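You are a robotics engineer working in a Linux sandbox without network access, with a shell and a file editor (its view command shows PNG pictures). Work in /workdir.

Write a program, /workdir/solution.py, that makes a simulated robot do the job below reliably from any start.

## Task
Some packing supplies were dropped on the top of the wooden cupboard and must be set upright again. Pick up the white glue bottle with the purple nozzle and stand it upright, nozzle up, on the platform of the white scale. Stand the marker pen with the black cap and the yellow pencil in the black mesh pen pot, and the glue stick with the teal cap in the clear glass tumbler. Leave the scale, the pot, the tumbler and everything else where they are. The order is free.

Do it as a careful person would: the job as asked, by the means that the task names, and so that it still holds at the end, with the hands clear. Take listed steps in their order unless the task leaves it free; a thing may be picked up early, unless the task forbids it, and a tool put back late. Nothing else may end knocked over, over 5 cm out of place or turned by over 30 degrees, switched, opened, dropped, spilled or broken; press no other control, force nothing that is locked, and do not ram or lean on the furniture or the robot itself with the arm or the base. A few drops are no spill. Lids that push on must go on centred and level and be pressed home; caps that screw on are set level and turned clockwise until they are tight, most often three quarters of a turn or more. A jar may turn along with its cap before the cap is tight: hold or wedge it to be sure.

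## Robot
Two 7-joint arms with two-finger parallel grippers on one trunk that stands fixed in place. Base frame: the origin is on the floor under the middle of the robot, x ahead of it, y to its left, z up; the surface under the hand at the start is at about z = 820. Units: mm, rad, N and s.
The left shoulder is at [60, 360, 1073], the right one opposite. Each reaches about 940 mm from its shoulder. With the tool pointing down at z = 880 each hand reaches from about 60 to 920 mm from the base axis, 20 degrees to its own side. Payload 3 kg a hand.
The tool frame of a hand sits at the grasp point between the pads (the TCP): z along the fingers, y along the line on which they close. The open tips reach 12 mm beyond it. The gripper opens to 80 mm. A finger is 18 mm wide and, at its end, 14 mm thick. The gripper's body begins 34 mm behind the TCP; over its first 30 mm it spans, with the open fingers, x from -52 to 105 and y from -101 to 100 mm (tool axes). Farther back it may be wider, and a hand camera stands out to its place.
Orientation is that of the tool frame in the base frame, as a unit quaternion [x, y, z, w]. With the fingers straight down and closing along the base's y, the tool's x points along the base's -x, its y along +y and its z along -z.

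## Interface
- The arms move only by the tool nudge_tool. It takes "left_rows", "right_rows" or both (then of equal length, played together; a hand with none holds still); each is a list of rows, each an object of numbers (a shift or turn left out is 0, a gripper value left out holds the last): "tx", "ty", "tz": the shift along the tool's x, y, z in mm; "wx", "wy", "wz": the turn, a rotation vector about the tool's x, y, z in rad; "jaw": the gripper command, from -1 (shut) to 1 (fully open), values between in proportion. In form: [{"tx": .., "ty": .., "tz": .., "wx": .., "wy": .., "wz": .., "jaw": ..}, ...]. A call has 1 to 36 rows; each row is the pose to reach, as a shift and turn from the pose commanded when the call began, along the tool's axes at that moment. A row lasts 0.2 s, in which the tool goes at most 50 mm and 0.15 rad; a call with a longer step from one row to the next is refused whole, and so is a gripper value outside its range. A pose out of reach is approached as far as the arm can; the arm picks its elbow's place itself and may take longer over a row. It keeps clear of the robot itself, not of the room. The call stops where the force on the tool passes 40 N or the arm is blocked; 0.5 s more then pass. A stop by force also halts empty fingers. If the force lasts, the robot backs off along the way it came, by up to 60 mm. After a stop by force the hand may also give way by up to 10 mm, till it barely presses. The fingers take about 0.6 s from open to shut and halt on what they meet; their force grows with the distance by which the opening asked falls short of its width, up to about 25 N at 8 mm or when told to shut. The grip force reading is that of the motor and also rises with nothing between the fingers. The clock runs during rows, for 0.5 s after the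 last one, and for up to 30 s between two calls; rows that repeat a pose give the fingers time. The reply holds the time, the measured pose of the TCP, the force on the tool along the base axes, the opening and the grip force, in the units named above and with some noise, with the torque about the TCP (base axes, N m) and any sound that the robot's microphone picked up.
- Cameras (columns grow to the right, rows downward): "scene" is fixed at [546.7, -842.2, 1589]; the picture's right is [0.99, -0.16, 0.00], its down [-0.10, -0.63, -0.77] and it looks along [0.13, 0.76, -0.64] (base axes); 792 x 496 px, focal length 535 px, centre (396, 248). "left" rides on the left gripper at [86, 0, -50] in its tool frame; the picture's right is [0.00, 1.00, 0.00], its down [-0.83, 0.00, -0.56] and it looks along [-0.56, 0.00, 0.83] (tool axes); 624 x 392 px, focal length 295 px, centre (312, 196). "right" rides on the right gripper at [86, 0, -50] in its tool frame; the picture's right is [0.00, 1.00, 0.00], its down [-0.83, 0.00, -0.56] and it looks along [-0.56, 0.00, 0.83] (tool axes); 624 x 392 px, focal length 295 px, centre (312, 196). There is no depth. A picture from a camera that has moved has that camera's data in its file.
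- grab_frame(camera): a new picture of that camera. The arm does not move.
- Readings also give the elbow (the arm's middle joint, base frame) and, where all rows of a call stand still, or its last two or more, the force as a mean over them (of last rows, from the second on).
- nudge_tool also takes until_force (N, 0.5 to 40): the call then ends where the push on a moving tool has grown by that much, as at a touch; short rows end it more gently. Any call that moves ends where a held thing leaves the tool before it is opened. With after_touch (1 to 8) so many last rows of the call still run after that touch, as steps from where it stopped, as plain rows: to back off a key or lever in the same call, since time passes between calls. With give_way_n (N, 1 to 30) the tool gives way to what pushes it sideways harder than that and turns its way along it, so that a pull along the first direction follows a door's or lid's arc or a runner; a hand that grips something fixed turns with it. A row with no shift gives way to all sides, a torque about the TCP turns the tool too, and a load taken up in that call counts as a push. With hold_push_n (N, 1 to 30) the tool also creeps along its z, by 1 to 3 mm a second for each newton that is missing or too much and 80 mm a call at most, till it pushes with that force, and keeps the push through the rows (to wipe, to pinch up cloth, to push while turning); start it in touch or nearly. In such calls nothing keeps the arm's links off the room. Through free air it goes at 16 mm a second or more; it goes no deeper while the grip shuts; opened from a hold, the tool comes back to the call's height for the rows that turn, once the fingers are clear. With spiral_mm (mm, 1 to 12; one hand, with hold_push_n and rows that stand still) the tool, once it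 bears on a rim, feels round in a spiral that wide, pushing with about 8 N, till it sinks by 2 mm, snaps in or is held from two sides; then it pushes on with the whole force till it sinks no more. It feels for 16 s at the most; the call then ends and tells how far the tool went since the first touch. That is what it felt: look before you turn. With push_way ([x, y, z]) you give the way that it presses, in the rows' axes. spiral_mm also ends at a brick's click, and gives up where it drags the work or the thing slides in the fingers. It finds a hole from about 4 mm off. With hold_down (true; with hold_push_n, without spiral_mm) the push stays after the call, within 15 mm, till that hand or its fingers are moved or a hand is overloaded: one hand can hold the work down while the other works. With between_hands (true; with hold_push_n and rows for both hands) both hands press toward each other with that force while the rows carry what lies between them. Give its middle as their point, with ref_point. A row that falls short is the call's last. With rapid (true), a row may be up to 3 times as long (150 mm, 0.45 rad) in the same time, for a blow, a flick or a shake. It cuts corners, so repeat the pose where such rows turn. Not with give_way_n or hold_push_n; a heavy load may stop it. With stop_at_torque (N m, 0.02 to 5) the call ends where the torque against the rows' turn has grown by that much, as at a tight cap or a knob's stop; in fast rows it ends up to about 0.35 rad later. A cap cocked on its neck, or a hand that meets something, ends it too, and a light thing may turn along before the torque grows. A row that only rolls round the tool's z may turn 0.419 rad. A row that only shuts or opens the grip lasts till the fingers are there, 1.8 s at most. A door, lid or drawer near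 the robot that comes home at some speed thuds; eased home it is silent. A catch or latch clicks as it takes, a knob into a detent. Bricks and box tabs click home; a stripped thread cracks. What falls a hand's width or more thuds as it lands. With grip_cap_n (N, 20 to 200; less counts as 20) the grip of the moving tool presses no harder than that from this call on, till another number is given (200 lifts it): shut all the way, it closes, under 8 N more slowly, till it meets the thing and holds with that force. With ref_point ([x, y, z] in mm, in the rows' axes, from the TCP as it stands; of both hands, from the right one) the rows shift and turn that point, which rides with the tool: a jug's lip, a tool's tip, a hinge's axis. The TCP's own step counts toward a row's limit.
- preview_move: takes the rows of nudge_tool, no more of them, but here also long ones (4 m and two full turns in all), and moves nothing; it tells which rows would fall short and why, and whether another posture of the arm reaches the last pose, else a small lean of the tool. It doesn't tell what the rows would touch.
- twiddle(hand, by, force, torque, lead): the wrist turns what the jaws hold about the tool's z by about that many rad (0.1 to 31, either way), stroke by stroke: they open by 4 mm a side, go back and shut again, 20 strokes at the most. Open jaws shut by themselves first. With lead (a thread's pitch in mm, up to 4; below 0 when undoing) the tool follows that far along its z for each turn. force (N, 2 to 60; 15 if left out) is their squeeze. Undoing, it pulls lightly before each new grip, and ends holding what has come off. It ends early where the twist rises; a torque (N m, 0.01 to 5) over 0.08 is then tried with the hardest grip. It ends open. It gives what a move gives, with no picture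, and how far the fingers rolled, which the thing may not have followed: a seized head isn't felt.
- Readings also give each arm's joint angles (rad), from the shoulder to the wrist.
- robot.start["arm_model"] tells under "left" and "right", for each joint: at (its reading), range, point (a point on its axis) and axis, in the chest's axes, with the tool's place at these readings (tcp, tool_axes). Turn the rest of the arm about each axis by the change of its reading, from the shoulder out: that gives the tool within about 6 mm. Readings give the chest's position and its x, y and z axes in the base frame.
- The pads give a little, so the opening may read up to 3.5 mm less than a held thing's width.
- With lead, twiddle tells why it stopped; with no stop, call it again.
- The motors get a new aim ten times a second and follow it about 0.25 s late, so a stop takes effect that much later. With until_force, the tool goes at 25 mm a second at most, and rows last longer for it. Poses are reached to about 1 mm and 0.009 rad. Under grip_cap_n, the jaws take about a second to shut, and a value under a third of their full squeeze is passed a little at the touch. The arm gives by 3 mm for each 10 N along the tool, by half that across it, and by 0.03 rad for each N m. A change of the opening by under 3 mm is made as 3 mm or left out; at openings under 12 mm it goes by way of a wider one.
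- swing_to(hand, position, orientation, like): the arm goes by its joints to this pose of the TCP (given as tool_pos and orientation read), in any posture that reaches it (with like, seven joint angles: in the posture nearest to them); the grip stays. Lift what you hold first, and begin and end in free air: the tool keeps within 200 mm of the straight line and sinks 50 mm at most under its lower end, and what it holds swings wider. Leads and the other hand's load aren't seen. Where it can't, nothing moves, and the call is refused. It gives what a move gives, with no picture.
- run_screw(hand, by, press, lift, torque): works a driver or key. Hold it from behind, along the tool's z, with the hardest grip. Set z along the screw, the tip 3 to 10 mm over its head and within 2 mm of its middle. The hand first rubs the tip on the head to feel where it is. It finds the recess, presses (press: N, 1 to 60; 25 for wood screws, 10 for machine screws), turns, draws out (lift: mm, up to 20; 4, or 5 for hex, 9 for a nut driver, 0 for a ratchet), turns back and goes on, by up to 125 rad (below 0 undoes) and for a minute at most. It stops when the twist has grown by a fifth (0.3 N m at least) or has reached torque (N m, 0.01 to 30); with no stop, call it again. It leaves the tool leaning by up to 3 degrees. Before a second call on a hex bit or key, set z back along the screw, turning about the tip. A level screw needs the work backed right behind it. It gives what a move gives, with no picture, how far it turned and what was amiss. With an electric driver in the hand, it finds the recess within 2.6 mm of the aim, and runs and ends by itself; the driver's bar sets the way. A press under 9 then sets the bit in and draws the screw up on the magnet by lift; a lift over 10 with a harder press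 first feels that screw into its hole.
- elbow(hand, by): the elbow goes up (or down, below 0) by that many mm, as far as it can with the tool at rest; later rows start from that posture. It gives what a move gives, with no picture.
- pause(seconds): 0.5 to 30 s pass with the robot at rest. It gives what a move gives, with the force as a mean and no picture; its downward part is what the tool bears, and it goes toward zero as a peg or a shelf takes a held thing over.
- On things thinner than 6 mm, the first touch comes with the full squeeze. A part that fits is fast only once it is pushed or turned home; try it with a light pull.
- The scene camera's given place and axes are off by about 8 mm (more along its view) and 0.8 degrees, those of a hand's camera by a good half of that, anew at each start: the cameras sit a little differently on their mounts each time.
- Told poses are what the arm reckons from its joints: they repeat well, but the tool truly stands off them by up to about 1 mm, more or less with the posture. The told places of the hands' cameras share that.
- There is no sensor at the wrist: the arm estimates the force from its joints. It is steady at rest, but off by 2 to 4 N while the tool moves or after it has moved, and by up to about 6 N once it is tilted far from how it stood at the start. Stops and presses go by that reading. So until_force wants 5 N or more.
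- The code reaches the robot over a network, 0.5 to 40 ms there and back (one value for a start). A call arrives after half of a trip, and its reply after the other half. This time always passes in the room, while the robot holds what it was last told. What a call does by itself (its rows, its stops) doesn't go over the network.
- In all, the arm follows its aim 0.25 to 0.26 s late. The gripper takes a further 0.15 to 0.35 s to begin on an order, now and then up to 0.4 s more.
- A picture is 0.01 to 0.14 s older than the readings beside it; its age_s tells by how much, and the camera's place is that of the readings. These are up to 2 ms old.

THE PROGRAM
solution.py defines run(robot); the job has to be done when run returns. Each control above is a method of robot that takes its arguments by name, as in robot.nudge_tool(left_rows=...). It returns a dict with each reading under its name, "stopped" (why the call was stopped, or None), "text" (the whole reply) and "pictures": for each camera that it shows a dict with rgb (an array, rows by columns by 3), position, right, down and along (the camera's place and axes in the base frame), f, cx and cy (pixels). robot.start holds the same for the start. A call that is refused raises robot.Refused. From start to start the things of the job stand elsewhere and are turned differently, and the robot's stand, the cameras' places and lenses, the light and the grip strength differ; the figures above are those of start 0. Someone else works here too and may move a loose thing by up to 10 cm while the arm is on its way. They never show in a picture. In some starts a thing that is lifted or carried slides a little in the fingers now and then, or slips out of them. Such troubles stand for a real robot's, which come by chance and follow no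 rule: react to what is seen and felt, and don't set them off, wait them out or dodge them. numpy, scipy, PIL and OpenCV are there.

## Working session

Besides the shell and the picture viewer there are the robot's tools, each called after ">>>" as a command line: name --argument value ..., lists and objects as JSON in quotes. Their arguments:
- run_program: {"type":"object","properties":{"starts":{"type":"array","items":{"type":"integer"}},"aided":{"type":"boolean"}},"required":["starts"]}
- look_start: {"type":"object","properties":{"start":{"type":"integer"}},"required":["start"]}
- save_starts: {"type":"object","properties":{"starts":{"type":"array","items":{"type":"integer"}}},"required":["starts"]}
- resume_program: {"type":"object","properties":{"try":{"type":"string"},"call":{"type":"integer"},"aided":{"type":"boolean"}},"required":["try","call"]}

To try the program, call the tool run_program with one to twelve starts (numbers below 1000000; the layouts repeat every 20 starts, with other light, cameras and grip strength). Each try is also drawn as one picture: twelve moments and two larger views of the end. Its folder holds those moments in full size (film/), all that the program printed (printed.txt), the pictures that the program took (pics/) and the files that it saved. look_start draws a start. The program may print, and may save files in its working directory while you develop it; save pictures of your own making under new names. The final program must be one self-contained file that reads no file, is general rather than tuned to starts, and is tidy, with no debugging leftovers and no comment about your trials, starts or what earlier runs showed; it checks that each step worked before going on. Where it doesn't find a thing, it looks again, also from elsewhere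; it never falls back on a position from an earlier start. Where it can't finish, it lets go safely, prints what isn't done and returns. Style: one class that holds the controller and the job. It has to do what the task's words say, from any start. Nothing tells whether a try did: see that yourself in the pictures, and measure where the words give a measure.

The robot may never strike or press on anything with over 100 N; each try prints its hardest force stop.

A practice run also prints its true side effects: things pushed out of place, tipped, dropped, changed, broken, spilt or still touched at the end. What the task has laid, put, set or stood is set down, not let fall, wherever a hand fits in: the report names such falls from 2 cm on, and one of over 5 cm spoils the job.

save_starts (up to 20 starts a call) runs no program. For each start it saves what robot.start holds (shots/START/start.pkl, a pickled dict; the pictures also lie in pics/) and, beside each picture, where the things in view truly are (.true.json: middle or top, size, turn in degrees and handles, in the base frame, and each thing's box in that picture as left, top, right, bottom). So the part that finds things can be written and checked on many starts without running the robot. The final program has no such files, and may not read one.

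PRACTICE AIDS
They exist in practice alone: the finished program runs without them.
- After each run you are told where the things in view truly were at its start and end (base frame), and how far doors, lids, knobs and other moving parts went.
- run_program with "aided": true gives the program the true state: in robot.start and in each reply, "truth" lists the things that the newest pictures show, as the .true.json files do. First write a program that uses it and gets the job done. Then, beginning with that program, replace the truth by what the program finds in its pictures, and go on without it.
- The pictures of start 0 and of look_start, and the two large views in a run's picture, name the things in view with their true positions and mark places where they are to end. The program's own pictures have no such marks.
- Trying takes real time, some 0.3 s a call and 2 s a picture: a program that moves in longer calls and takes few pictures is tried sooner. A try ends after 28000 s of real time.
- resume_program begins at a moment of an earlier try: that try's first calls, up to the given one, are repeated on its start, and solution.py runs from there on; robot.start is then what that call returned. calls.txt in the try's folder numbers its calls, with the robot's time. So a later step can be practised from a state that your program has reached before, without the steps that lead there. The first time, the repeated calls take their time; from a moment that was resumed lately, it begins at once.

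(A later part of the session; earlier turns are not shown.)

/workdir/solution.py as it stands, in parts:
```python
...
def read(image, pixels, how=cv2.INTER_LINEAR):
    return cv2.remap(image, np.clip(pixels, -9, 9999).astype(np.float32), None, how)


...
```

View /workdir/view/a.png

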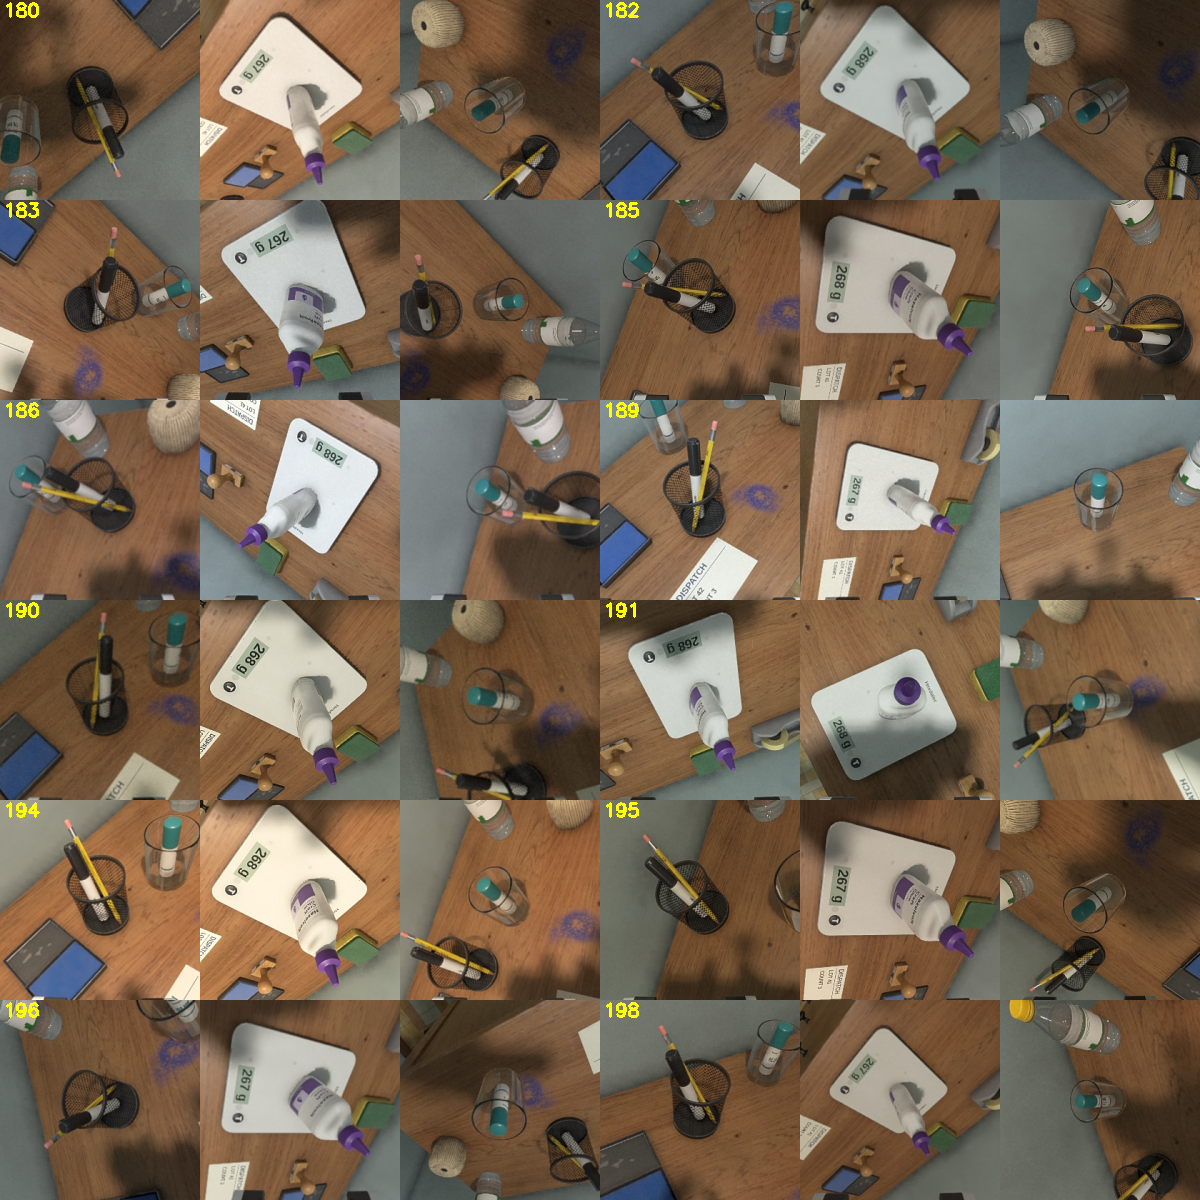

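View /workdir/runs/020_start182/film.png

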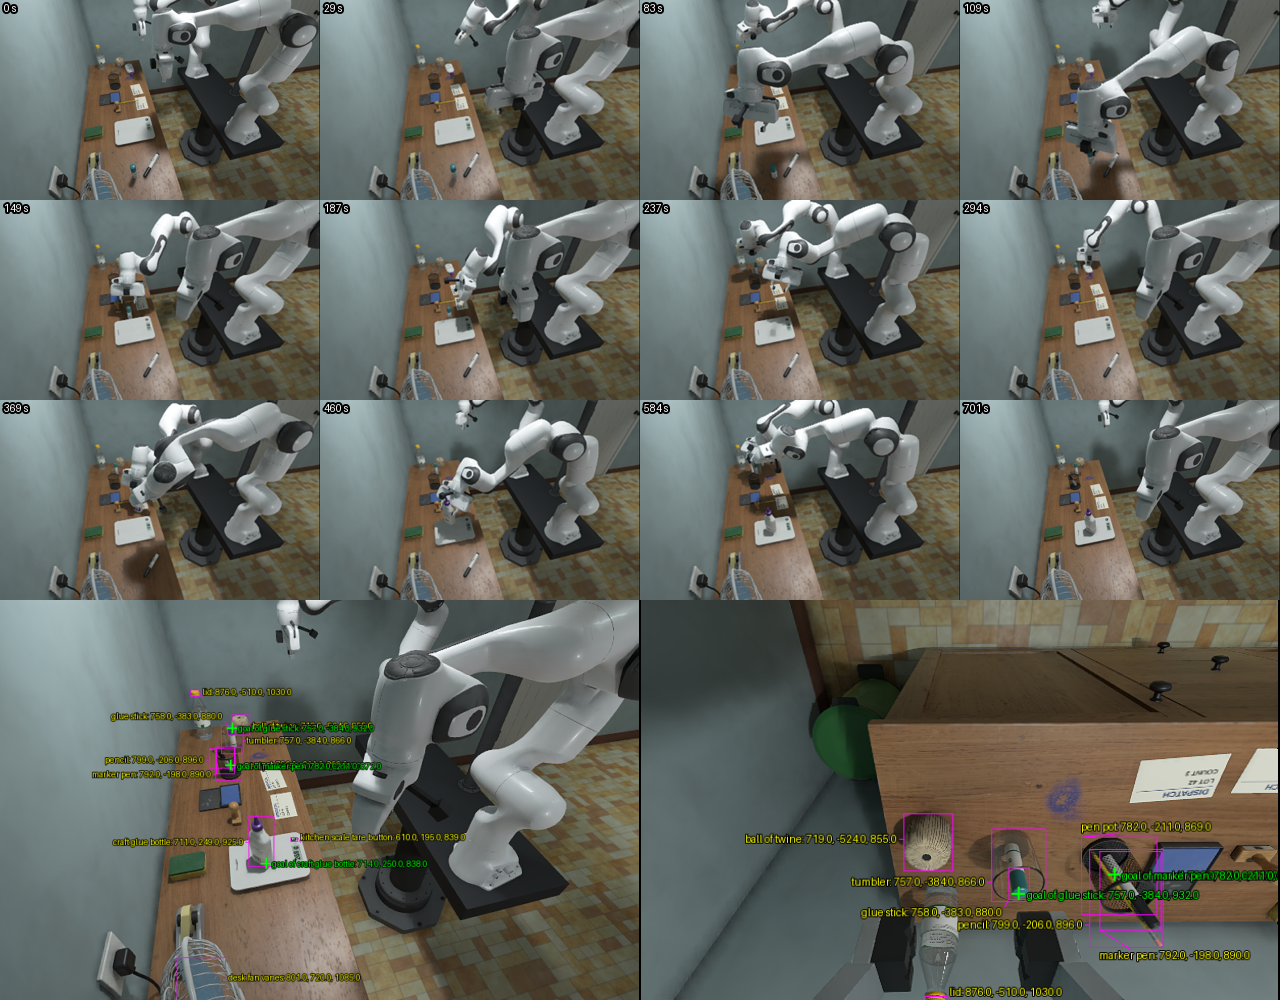

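```bash
cd /workdir; sed -n 1,520p solution.py
```

```text
"""Stands the glue bottle on the scale, the marker and the pencil in the pen pot and the glue stick in the tumbler.

The hand cameras survey the cupboard's top. They are calibrated on its grain, the things of the job are found by their
colours and outlines, and whatever else stands there is mapped as clutter to keep clear of. Each thing is then taken
with a grasp that also suits its home, if need be by way of a free spot, lowered till it touches and let go. It is
looked at before it is gripped, while it is held and after it is let go, and a step that fails is planned anew.

Lengths are in mm and poses are 4x4 matrices in the base frame. A thing's z axis runs from its foot to its head.
"world" is what is known so far: the top's height and ranges (z, x, y), the things' poses, the distance to the clutter,
the arms and their postures. A "view" is a picture with its camera's pose; a thing's "home" is where it is to stand.
"""
import math
from contextlib import suppress
from types import SimpleNamespace as Record

import cv2
import numpy as np
from scipy import ndimage
from scipy.sparse.csgraph import dijkstra
from scipy.spatial.distance import cdist
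from scipy.spatial.transform import Rotation

HANDS = ("left", "right")
OTHER = {"left": "right", "right": "left"}
SIDE = {"left": 1, "right": -1}
UP = np.array([0.0, 0.0, 1.0])

# The layers of a view's tones: colour classes, then light and tint. Tints are logarithms of red and blue over green.
WHITE, BLACK, PURPLE, TEAL, YELLOW, WOOD, PLAIN, GREY, LIGHT, RED, BLUE = range(11)
WOOD_TINT, TONE_UNIT = np.array([0.29, -0.32]), np.float32(4000)
# The space ahead of the robot that is mapped, and the size of its cells.
ROOM_X, ROOM_Y, ROOM_HEIGHT, CELL = (440, 1160), (-920, 1040), 434, 7.0

# Outlines from foot to head: place along the axis, half width, half thickness, colour from there on.
OUTLINES = {
    "glue stick": [(-48.5, 12.2, 12.2, WHITE), (-31.4, 12.2, 12.2, TEAL), (-28.4, 12.2, 12.2, WHITE),
                   (13, 12.2, 12.2, TEAL), (48.5, 12, 12, TEAL)],
    "glue bottle": [(-87.5, 30, 18, WHITE), (-82, 33, 21, WHITE), (4, 33, 21, WHITE), (12, 31.5, 20.3, WHITE),
                    (20, 27.3, 18.5, WHITE), (42.5, 12.5, 12.5, WHITE), (46, 12.5, 12.5, PURPLE),
                    (46.5, 14.2, 14.2, PURPLE), (61, 14.2, 14.2, PURPLE), (65, 7, 7, PURPLE), (87.5, 2.8, 2.8, PURPLE)],
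    "marker": [(-67.5, 8, 8, BLACK), (-59.3, 8.6, 8.6, WHITE), (18.8, 8.6, 8.6, BLACK), (58, 8.6, 8.6, BLACK),
               (67.5, 7.7, 7.7, BLACK)],
    "pencil": [(-86, 0.6, 0.6, PLAIN), (-75, 2.6, 2.6, YELLOW), (-68, 3.8, 3.8, YELLOW), (62, 3.8, 3.8, PLAIN),
               (86, 3.5, 3.5, PLAIN)],
}
CUPS = {"pen pot": Record(radius=38.5, wall=2.0, height=93.5, floor=3.0),
        "tumbler": Record(radius=38.7, wall=1.5, height=92.0, floor=11.5)}
SCALE = Record(half=np.array([110.0, 85.0]), height=18.0, pan_shift=18.0, pan_half=70.0)
HOMES = {"glue stick": "tumbler", "glue bottle": "scale", "marker": "pen pot", "pencil": "pen pot"}

# Where a thing may be held: place along its axis, roll about it, how far the tips pass the axis, cost.
HOLDS = {
    "glue stick": [(40, 0, 9.5, 3), (33, 0, 9.5, 1), (22, 0, 9.5, 0), (5, 0, 9.5, 0)],
    "glue bottle": [(along, roll, bite, cost + abs(along + 25) / 20) for along in range(-70, 1, 10)
                    for roll, bite, cost in ((0, 13, 0), (0, 9, 1), (10, 9, 3), (170, 9, 3), (90, 5, 1))]
                   + [(54, roll, 10, 4) for roll in (0, 45, 90, 135)],
    "marker": [(along, 0, 6.5, (along / 47) ** 6) for along in (-56, -35, -12, 8, 32, 40, 46, 56)],
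    "pencil": [(along, 0, 3.5, (along / 55) ** 4) for along in (-58, -40, -20, 0, 20, 38, 55, 72)],
}
# Angles between the fingers and the thing's axis.
SLANTS = (0, 15, 30, 45, 57, 65, 77, 90, 105, 120)
# Where along its axis the bottle's weight acts, and how far from there the pads can hold it level.
BOTTLE_BALANCE, LONGEST_LEVER = -22.0, 55.0

# How well a thing has to fit to count as found, and how much weight one view may have in a fit.
SURE = {"pen pot": 0.25, "tumbler": 0.18, "scale": 0.45,
        "glue stick": 0.53, "glue bottle": 0.6, "marker": 0.6, "pencil": 0.6}
VIEW_WEIGHT = 10.0
# How well a home has to fit at another place for that to be worth a closer look.
GLIMPSED = {"pen pot": 0.09, "tumbler": 0.0, "scale": 0.3}
# How far from a thing's outline its edges are sought, in each round of a fit.
REACHES = (9, 7, 5, 4, 3, 3)

# First looks of the left hand, mirrored for the right, from above the front edge: place, turn, tilt, way of the tilt.
SURVEY = [((580, 170, 1130), 0, 0, 0), ((570, 250, 1130), -45, 0, 0), ((570, 400, 1130), 0, 0, 0),
          ((570, 600, 1130), -35, 0, 0), ((570, 560, 1150), 0, 30, 0), ((570, 200, 1150), 30, 30, 30)]
# Places of a camera relative to what it looks at.
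LOOKS = ((-50, -30, 290), (-170, 110, 260), (-120, -170, 260), (0, 150, 250))
ROUND_LOOKS = ((0, 0, 300), (-30, -130, 280), (-60, -260, 220), (-30, 130, 280), (-60, 260, 220))
PARKING = np.array([480.0, 470.0, 1170.0])
# Lengths of the strokes toward a thing, up with it and down with it.
HOVER, LIFT, SETTING = 110.0, 120.0, 70.0
# The costs of a move from which another way is sought: by a second grasp, and by a closer look at the clutter.
DETOUR, CRAMPED = 8.0, 9.0
# Margins around the clutter's hull, which is never too small: the usual one, then those for want of any other way.
CAUTIONS = (4.0, -3.0, -10.0, -17.0)


# ---------------------------------------------------------------- geometry

def altered(record, **changes):
    """A copy of a record with some fields changed."""
    return Record(**{**vars(record), **changes})


def unit(v):
    v = np.asarray(v, float)
    return v / (np.linalg.norm(v, axis=-1, keepdims=True) + 1e-12)


def length(v):
    return np.linalg.norm(v, axis=-1)


def turn(rotvec):
    return Rotation.from_rotvec(rotvec).as_matrix()


def heading(azimuth, tilt=90.0):
    """Unit vectors that lean from the vertical by tilt toward azimuth (degrees)."""
    a, t = np.broadcast_arrays(np.radians(azimuth), np.radians(tilt))
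    return np.stack([np.sin(t) * np.cos(a), np.sin(t) * np.sin(a), np.cos(t)], -1)


def frame(place, z, x):
    """4x4 poses at place whose z axis is z and whose x axis is as near to x as can be."""
    place, z, x = np.broadcast_arrays(place, unit(z), x)
    x = unit(x - z * (x * z).sum(-1, keepdims=True))
    pose = np.zeros(z.shape[:-1] + (4, 4))
    pose[..., :3, :], pose[..., 3, 3] = np.stack([x, np.cross(z, x), z, place], -1), 1
    return pose


def shifted(pose, shift):
    pose = pose + np.zeros(np.shape(shift)[:-1] + (4, 4))
    pose[..., :3, 3] += shift
    return pose


def pointing(place, spin=0.0, tilt=0.0, way=0.0):
    """The pose of a tool that points down, spun about the vertical, then tilted toward a way (degrees)."""
    axes = turn(np.radians(tilt) * heading(way - 90)) @ heading([spin + 180, spin], [90, 180]).T
    return frame(np.array(place, float), axes[:, 1], axes[:, 0])


def moved(pose, points):
    """Points given in a pose's frame, in the frame that holds the pose."""
    return points @ np.swapaxes(pose[..., :3, :3], -1, -2) + pose[..., None, :3, 3]


def tilt_of(axis):
    return np.degrees(np.arccos(np.clip(axis[..., 2], -1, 1)))


def askew(pose):
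    """By how many degrees a thing in this pose is off both standing and lying."""
    return abs((tilt_of(pose[:3, 2]) + 45) % 90 - 45)


def combinations(*choices):
    """Every combination of these choices, as one array for each."""
    return [a.ravel() for a in np.meshgrid(*choices, indexing="ij")]


def ramp(value, low, high):
    """0 at low, 1 at high, in proportion between them."""
    return np.clip((value - low) / (high - low), 0, 1)


def make_shape(outline):
    """A surface mesh, rings by angles, of a thing with this outline; flat rings are boxier than ellipses."""
    rows = np.array(outline, float)
    rings = [rows[0] * (1, 0.3, 0.3, 1), rows[0] * (1, 0.9, 0.9, 1)]
    for a, b in zip(rows, rows[1:]):
        count = math.ceil((b[0] - a[0]) / 6)
        rings += [np.r_[a[:3] + (b[:3] - a[:3]) * k / count, a[3]] for k in range(count)]
    rings = np.array(rings + [rows[-1], rows[-1] * (1, 0.9, 0.9, 1), rows[-1] * (1, 0.3, 0.3, 1)])
    angle = np.linspace(0, 2 * np.pi, 32, endpoint=False)
    power = 1 + rings[:, 1:2] / rings[:, 2:3]
    bulge = (np.abs(np.cos(angle)) ** power + np.abs(np.sin(angle)) ** power) ** (-1 / power)
    points = np.stack(np.broadcast_arrays(rings[:, 1:2] * bulge * np.cos(angle), rings[:, 2:3] * bulge * np.sin(angle),
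                                          rings[:, :1]), -1)
    along = unit(np.diff(points, axis=0))
    along = np.concatenate([along[:1], along[1:] + along[:-1], along[-1:]])
    normals = unit(np.cross(np.roll(points, -1, 1) - np.roll(points, 1, 1), along))
    return Record(rows=rows, points=points, normals=normals, colours=rings[:, 3].astype(int),
                  half=rows[-1, 0], round=np.allclose(rows[:, 1], rows[:, 2]))


SHAPES = {name: make_shape(outline) for name, outline in OUTLINES.items()}


def half_width(shape, along, side=1):
    """Half the width (side 1) or thickness (side 2) of a shape at that place along its axis."""
    return np.interp(along, shape.rows[:, 0], shape.rows[:, side])


def thing_gap(shape, pose, points):
    """About how far points lie outside a shape."""
    x, y, along = np.moveaxis((points - pose[:3, 3]) @ pose[:3, :3], -1, 0)
    radius = np.hypot(x, y) + 1e-6
    skin_at = radius / (np.hypot(x / half_width(shape, along), y / half_width(shape, along, 2)) + 1e-9)
    side, end = radius - np.minimum(skin_at, half_width(shape, along)), np.abs(along) - shape.half
    return np.minimum(np.maximum(side, end), 0) + np.hypot(np.maximum(side, 0), np.maximum(end, 0))


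def lowest(shape, pose):
    """Height of the lowest point of a shape at these poses."""
    up, rows = pose[..., 2, None, :], shape.rows
    return (up[..., 3] + up[..., 2] * rows[:, 0] - np.hypot(up[..., 0] * rows[:, 1], up[..., 1] * rows[:, 2])).min(-1)


def resting(shape, pose, z):
    """These poses, raised or lowered so that the shape rests at height z."""
    return shifted(pose, (z - lowest(shape, pose))[..., None] * UP)


# ---------------------------------------------------------------- pictures

def make_view(picture, hand):
    """A view from a hand's camera; clear marks the pixels that count."""
    axes = Rotation.from_matrix(np.stack([picture["right"], picture["down"], picture["along"]], 1)).as_matrix()
    view = Record(hand=hand, f=picture["f"], mid=np.array([picture["cx"], picture["cy"]]) - 0.5,
                  told=(np.array(picture["position"], float), axes),
                  rgb=picture["rgb"], clear=np.ones(picture["rgb"].shape[:2], np.uint8))
    correct(view, np.zeros(6))
    return view


def correct(view, error):
    """Sets a view's camera to its told pose plus this shift and turn."""
    place, axes = view.told
    view.place, view.axes = place + axes @ error[:3], axes @ turn(error[3:])


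def project(view, points):
    local = (points - view.place) @ view.axes
    return view.mid + view.f * local[..., :2] / np.maximum(local[..., 2:], 1e-3)


def rays(view, pixels):
    return np.concatenate([(pixels - view.mid) / view.f, np.ones(pixels.shape[:-1] + (1,))], -1) @ view.axes.T


def on_level(view, pixels, z):
    """The points at height z that these pixels show."""
    way = rays(view, pixels)
    return view.place + way * ((z - view.place[2]) / np.minimum(way[..., 2], -1e-6))[..., None]


def read(image, pixels, how=cv2.INTER_LINEAR):
    return cv2.remap(image, np.clip(pixels, -9, 9999).astype(np.float32), None, how)


def shown(view, pixels):
    """Which of these pixels lie in the clear part of a view."""
    return read(view.clear, pixels, cv2.INTER_NEAREST) > 0


def share_shown(view, points):
    return shown(view, project(view, points[None])).mean()


def outline_mask(view, solids, grow=0):
    """The pixels that these convex solids, each given by points, cover in a view."""
    mask = np.zeros(view.clear.shape, np.uint8)
    for points in solids:
        points = points[(points - view.place) @ view.axes[:, 2] > 10]
        if len(points) > 2:
            cv2.fillConvexPoly(mask, cv2.convexHull(np.rint(project(view, points)).astype(np.int32)), 1)
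    return cv2.dilate(mask, np.ones((2 * grow + 1,) * 2, np.uint8)) > 0


def hiding(view, solids):
    """A view without the pixels that these solids cover."""
    return altered(view, clear=view.clear * ~outline_mask(view, solids, 4))


def level_grid(z, step, x=ROOM_X, y=ROOM_Y):
    return np.stack(np.broadcast_arrays(np.arange(*x, step)[:, None], np.arange(*y, step), z), -1).astype(np.float32)


def draped(view, image, grid, how=cv2.INTER_LINEAR):
    """An image of a view as it falls on a level grid."""
    corner = grid[0, 0].astype(float)
    steps = (grid[[0, -1], [-1, 0]] - corner) / (np.array(grid.shape[1::-1])[:, None] - 1)
    local = np.vstack([steps, corner - view.place]) @ view.axes
    warp = np.c_[view.f * local[:, :2] + view.mid * local[:, 2:], local[:, 2]].T
    image = cv2.warpPerspective(image, warp, grid.shape[1::-1], flags=how | cv2.WARP_INVERSE_MAP)
    image[grid @ view.axes[:, 2].astype(np.float32) < view.place @ view.axes[:, 2]] = 0
    return image


def covered(view, grid, slant=np.inf):
    """Where a view shows a level grid, at most at that slant (mm aside for each mm down)."""
    off = grid - view.place.astype(np.float32)
    steep = np.hypot(off[..., 0], off[..., 1]) < -slant * off[..., 2]
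    return draped(view, view.clear, grid, cv2.INTER_NEAREST) * steep


def nearness(view, grid):
    """How much a view counts at each point of a grid."""
    return np.minimum(300 / length(grid - view.place.astype(np.float32)), 1) ** 3


def logarithm(view):
    return np.log(cv2.GaussianBlur(view.rgb.astype(np.float32), (0, 0), 0.6) + 8)


def tint(log):
    return log[..., [0, 2]] - log[..., [1]]


def colour_cast(views, z):
    """A camera's colour cast, from how it shows the wood."""
    grid = level_grid(z, 8, (650, 950), (-500, 500))
    tints = np.concatenate([tint(draped(view, logarithm(view), grid)[covered(view, grid) > 0]) for view in views])
    return np.median(tints[tints[:, 0] - tints[:, 1] > 0.3], 0) - WOOD_TINT


def nearby_mean(value, weight, spread=1):
    """At each pixel the weighted mean of value nearby, from farther off where there is no weight nearby."""
    small = [cv2.resize(a, None, fx=0.25, fy=0.25, interpolation=cv2.INTER_AREA) for a in (value * weight, weight)]
    total, mass = 1e-6 * value.mean(), 1e-6
    for blur, share in ((2.5 * spread, 1), (8 * spread, 0.05), (30, 0.002)):
        total = total + share * cv2.GaussianBlur(small[0], (0, 0), blur)
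        mass = mass + share * cv2.GaussianBlur(small[1], (0, 0), blur)
    return cv2.resize(total / mass, value.shape[::-1])


def classify(view, cast):
    """Gives a view its tones: how well each pixel fits each colour class, then its light and its tint."""
    log = logarithm(view)
    light, (red, blue) = log[..., 1], np.moveaxis(tint(log) - cast.astype(np.float32), -1, 0)
    wood = ramp(np.hypot(red - 0.27, blue + 0.3), 0.3, 0.12)
    grey = ramp(np.hypot(red + 0.01, blue), 0.3, 0.12)
    over = light - nearby_mean(light, wood * view.clear)
    layers = (grey * ramp(over, -0.05, 0.3), grey * ramp(over, 0.1, -0.25),
              ramp(blue, 0.12, 0.35) * ramp(red, 0, 0.12), ramp(red, -0.17, -0.4) * ramp(np.abs(blue), 0.25, 0.12),
              ramp(blue + 0.5 * red, -0.3, -0.6) * ramp(red, -0.15, -0.02), wood, 0 * wood, grey, light, red, blue)
    view.tones = np.stack([np.rint(layer * TONE_UNIT).astype(np.int16) for layer in layers], -1)


def tones_of(view, which):
    return view.tones.take(which, -1) / TONE_UNIT


# ---------------------------------------------------------------- camera calibration

def summit(before, peak, after):
    """Where between three samples their parabola has its top."""
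    return 0.5 * (before - after) / np.minimum(before - 2 * peak + after, -1e-9)


def match_top(views, z, reach, step=1.25, half=13):
    """Pairs of pixels in two views that show the same spot of the top."""
    grid, maps = level_grid(z, step), []
    for view in views:
        light = draped(view, logarithm(view).mean(2), grid, cv2.INTER_CUBIC)
        grain = cv2.GaussianBlur(light, (0, 0), 0.8) - cv2.GaussianBlur(light, (0, 0), 4)
        valid = cv2.erode(covered(view, grid, 1.3), np.ones((2 * half + 9,) * 2, np.uint8), borderValue=0)
        maps.append((grain.astype(np.float16), valid))
    which, pixels, wide = [], [], half + reach
    for i, (grain, valid) in enumerate(maps):
        spots = cv2.goodFeaturesToTrack(grain.astype(np.float32), 70, 1e-4, 18, mask=valid, blockSize=half)
        for c, r in [] if spots is None else spots[:, 0].astype(int):
            if min(r, c, grain.shape[0] - r - 1, grain.shape[1] - c - 1) < wide:
                continue
            patch = grain[r - half:r + half + 1, c - half:c + half + 1].astype(np.float32)
            for j, (other, there) in enumerate(maps):
                if j == i or not there[r, c]:
                    continue
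                window = other[r - wide:r + wide + 1, c - wide:c + wide + 1].astype(np.float32)
                match = cv2.matchTemplate(window, patch, cv2.TM_CCOEFF_NORMED)
                _, best, _, (u, v) = cv2.minMaxLoc(match)
                if best > 0.7 and 0 < u < 2 * reach and 0 < v < 2 * reach:
                    down, right = v + summit(*match[v - 1:v + 2, u]), u + summit(*match[v, u - 1:u + 2])
                    shift = np.array([down - reach, right - reach, 0])
                    which.append((i, j))
                    pixels.append((project(views[i], grid[r, c]), project(views[j], grid[r, c] + step * shift)))
    return np.array(which, int).reshape(-1, 2), np.array(pixels).reshape(-1, 2, 2)


def calibrate(views, z):
    """How each camera sits on its mount and how high the top is, found by making the views agree."""
    spread = np.r_[([4.0] * 3 + [0.008] * 3) * 2, ([0.6] * 3 + [0.002] * 3) * len(views), 10.0]
    mix = np.zeros((len(views), 7, len(spread)))
    mix[:, 6, -1] = 1
    for i, view in enumerate(views):
        for start in (6 * HANDS.index(view.hand), 12 + 6 * i):
            mix[i, :6, start:start + 6] = np.eye(6)
    state, probes = np.zeros(len(spread)), np.diag([0.1] * 3 + [1e-4] * 3 + [0.1])

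    def land(errors):
        spots = np.zeros(which.shape + (2,))
        for i, (view, error) in enumerate(zip(views, errors)):
            correct(view, error[:6])
            spots[which == i] = on_level(view, pixels[which == i], z + error[6])[:, :2]
        return spots

    for reach, scales in ((14, (6, 4, 3, 2, 1.5, 1, 1)), (4, (1.5, 1, 0.8, 0.8))):
        which, pixels = match_top(views, z + state[-1], reach)
        for scale in scales:
            spots = land(mix @ state)
            slopes = np.stack([(land(mix @ state + d) - spots) / d.sum() for d in probes], -1) @ mix[which]
            gap = spots[:, 0] - spots[:, 1]
            weight = 1 / (1 + (gap ** 2).sum(1) / scale ** 2)
            lhs = ((slopes[:, 0] - slopes[:, 1]) * weight[:, None, None]).reshape(-1, len(spread)) * spread
            rhs = lhs.T @ (gap * weight[:, None]).ravel() + state / spread
            state = state - spread * np.linalg.solve(lhs.T @ lhs + np.eye(len(spread)), rhs)
        land(mix @ state)
    return dict(zip(HANDS, state[:12].reshape(2, 6))), z + state[-1]


# ---------------------------------------------------------------- finding things

def level_map(views, which, grid):
    """The means of these tones over a level grid; near views count more."""
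    total, mass = 0, 0.021
    for view in views:
        weight = covered(view, grid) * nearness(view, grid)
        total, mass = total + cv2.split(draped(view, tones_of(view, which), grid)) * weight[None], mass + weight
    return total / mass


def slid(image, cells):
    """The image as read that many cells (rows, columns) farther on."""
    return cv2.warpAffine(image, np.float32([[1, 0, cells[1]], [0, 1, cells[0]]]), image.shape[1::-1],
                          flags=cv2.INTER_LINEAR | cv2.WARP_INVERSE_MAP)


def peaks(score, count, apart):
    """Rows and columns of the highest scores that lie apart."""
    score, found = score.copy(), []
    for _ in range(count):
        r, c = np.unravel_index(score.argmax(), score.shape)
        found.append((r, c))
        score[max(r - apart, 0):r + apart + 1, max(c - apart, 0):c + apart + 1] = -9
    return found


def search(shape, views, z, x, y, leaning, step=3.0):
    """The likeliest poses of a shape that lies, stands or maybe leans on the top, by its colours."""
    colours = [c for c in np.unique(shape.colours) if c != PLAIN]
    grid, levels = level_grid(z, step, x, y), {}

    def tone(colour, point):
        height = round((point[2] - z) / 12) * 12 if point[2] - z > 25 else round((point[2] - z) / 4) * 4
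        if height not in levels:
            levels[height] = level_map(views, colours, level_grid(z + height, step, x, y))
        return slid(levels[height][colours.index(colour)], point[:2] / step)

    along = np.linspace(4 - shape.half, shape.half - 4, 12)
    colour = shape.rows[np.searchsorted(shape.rows[:, 0], along) - 1, 3].astype(int)
    aims = [(0, 0)] + [(a, t) for t in (15, 30, 45, 65) for a in range(0, 360, 20) if leaning]
    aims += [(a, 90) for a in range(0, 360, 5)] + [(0, 180)]
    poses = [resting(shape, frame(np.zeros(3), heading(a, t), heading(a + 90)), z) for a, t in aims]
    best, which = np.full(grid.shape[:2], -9.0), np.zeros(grid.shape[:2], int)
    for k, pose in enumerate(poses):
        score = 1.0
        for c in colours:
            contrast = -sum(tone(c, pose[:3, 3] + s * pose[:3, 2]) for s in along[colour == PLAIN])
            for s in along[colour == c]:
                point, side = pose[:3, 3] + s * pose[:3, 2], (half_width(shape, s) + 7) * pose[:3, 0]
                contrast = contrast + tone(c, point) - 0.4 * (tone(c, point + side) + tone(c, point - side))
            score = score * np.maximum(contrast / (colour == c).sum(), 0.02)
        which[score > best] = k
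        best = np.maximum(best, score)
    return [shifted(poses[which[r, c]], grid[r, c] * (1, 1, 0)) for r, c in peaks(best, 5, 4)]


def edge_points(shape, pose, view):
    """Points of a shape's contour and colour borders in a view, their outward ways, the colours in and outside."""
    points, normals, eye = shape.points, shape.normals, (view.place - pose[:3, 3]) @ pose[:3, :3]
    facing = (normals * unit(eye - points)).sum(-1)
    colours = np.broadcast_to(shape.colours[:, None], facing.shape)
    found = []
    for axis in (0, 1):
        after = np.roll(facing, -1, axis)
        cut = facing * after < 0
        cut[-1] &= axis == 1
        share = (facing[cut] / (facing[cut] - after[cut]))[:, None]
        spot, way = (a[cut] + share * (np.roll(a, -1, axis)[cut] - a[cut]) for a in (points, normals))
        found.append((spot, way, colours[cut], np.full(len(spot), PLAIN)))
    for ring in np.flatnonzero(np.diff(shape.colours)) + 1:
        spot = points[ring][facing[ring] > 0.3]
        found.append((spot, np.tile(UP, (len(spot), 1)), np.full(len(spot), shape.colours[ring - 1]),
                      np.full(len(spot), shape.colours[ring])))
    spot, way, inside, outside = (np.concatenate(part) for part in zip(*found))
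    if not shape.round:  # The bottle's cap may hide its body.
        sights = spot + np.arange(8, 100, 8)[:, None, None] * unit(eye - spot)
        keep = (thing_gap(shape, np.eye(4), sights).min(0) > -1) & (length(eye - spot) > 35)
        spot, way, inside, outside = (a[keep] for a in (spot, way, inside, outside))
    return moved(pose, spot), way @ pose[:3, :3].T, inside, outside


def find_edges(shape, pose, view, reach, known):
    """For each edge point in a view: how far off (mm) the picture has that edge, how clearly, and how clearly here."""
    spot, way, inside, outside = edge_points(shape, pose, view)
    if len(spot) < 4:
        return None
    at, sight = project(view, spot), unit(spot - view.place)
    keep = shown(view, at[None])[0] & (length(np.cross(way, sight)) > 0.3)
    if keep.sum() < 4:
        return None
    spot, way, inside, outside, at, sight = (a[keep] for a in (spot, way, inside, outside, at, sight))
    way = unit(way - sight * (way * sight).sum(1, keepdims=True))
    across = project(view, spot + way) - at
    zoom = np.minimum(length(across), 1.3)
    wide = max(int(reach * np.median(zoom)), 2)
    steps = np.arange(-wide - 3, wide + 4)
    line = at[:, None] + steps[:, None] * (across / zoom[:, None])[:, None]
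    tones, there, each = read(view.tones, line) / TONE_UNIT, shown(view, line), np.arange(len(spot))
    step = (tones[:, :-6] + tones[:, 1:-5] + tones[:, 2:-4] - tones[:, 4:-2] - tones[:, 5:-1] - tones[:, 6:]) / 3
    plain = np.tanh(length(step[..., LIGHT:] / (0.5, 0.35, 0.35)))
    classed = (step[each, :, inside] - step[each, :, outside]) / np.where(outside == PLAIN, 1, 2)[:, None]
    if known:
        neutral, beside = (inside <= BLACK)[:, None], (outside <= BLACK)[:, None]
        in_shade = np.where(neutral & beside, np.tanh(step[..., LIGHT] * (outside - inside)[:, None] / 0.6),
                            0.8 * step[..., GREY] * (1.0 * neutral - beside))
        classed = np.where(neutral | beside, np.maximum(classed, in_shade), classed)
    clarity = (0.6 * classed + 0.4 * plain) * there[:, :-6] * there[:, 6:]
    k = (clarity * (1 - 0.3 * (steps[3:-3] / wide) ** 2))[:, 1:-1].argmax(1) + 1
    off = k - wide + np.clip(summit(clarity[each, k - 1], clarity[each, k], clarity[each, k + 1]), -0.5, 0.5)
    blending = tones[each, :, inside][:, [wide + 1, wide + 5]].min(1) * (inside <= BLACK) * (outside == PLAIN)
    here = np.maximum(clarity[:, wide - 1:wide + 2].max(1), 0.5 * blending)
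    return spot, way, off / zoom, np.maximum(clarity[each, k], 0), zoom, here, inside


def pencil_ends(pose, views):
```

```bash
cd /workdir; grep -n "#" solution.py | sed -n '18,80p' | cut -c1-140; grep -niE "trial|debug|todo|truth|layout|earlier|run [0-9]|start [0-9]|open\(|pickle|\.load\(" solution.py | grep -v "self.load(\|def load"; grep -c "^class " solution.py; python -m pyflakes solution.py 2>&1 | head; python - <<'E'
import ast,re
s=open('/workdir/solution.py').read(); t=ast.parse(s)
names=[n.name for n in ast.walk(t) if isinstance(n,ast.FunctionDef)]+[x.id for n in t.body if isinstance(n,ast.Assign) for tt in n.targets for x in ast.walk(tt) if isinstance(x,ast.Name)]
print('unused:',[n for n in names if len(re.findall(r'\b'+n+r'\b',s))<2])
E
```

```text
405:# ---------------------------------------------------------------- finding things
480:    if not shape.round:  # The bottle's cap may hide its body.
761:# ---------------------------------------------------------------- the cupboard and its clutter
858:# ---------------------------------------------------------------- the robot's body
860:# Balls (x, y, z, radius) in the tool frame; a finger's y counts outward from the face of its pad.
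869:# Balls along the arm: between which two joints, how far along, radius.
980:# ---------------------------------------------------------------- keeping clear
1100:# ---------------------------------------------------------------- grasps and moves
1334:# ---------------------------------------------------------------- the controller and the job
1355:    # Readings and motion
1477:    # Looking
1637:    # Taking and setting down
1748:    # The job
1
python3.13: No module named pyflakes
unused: ['__init__']
```

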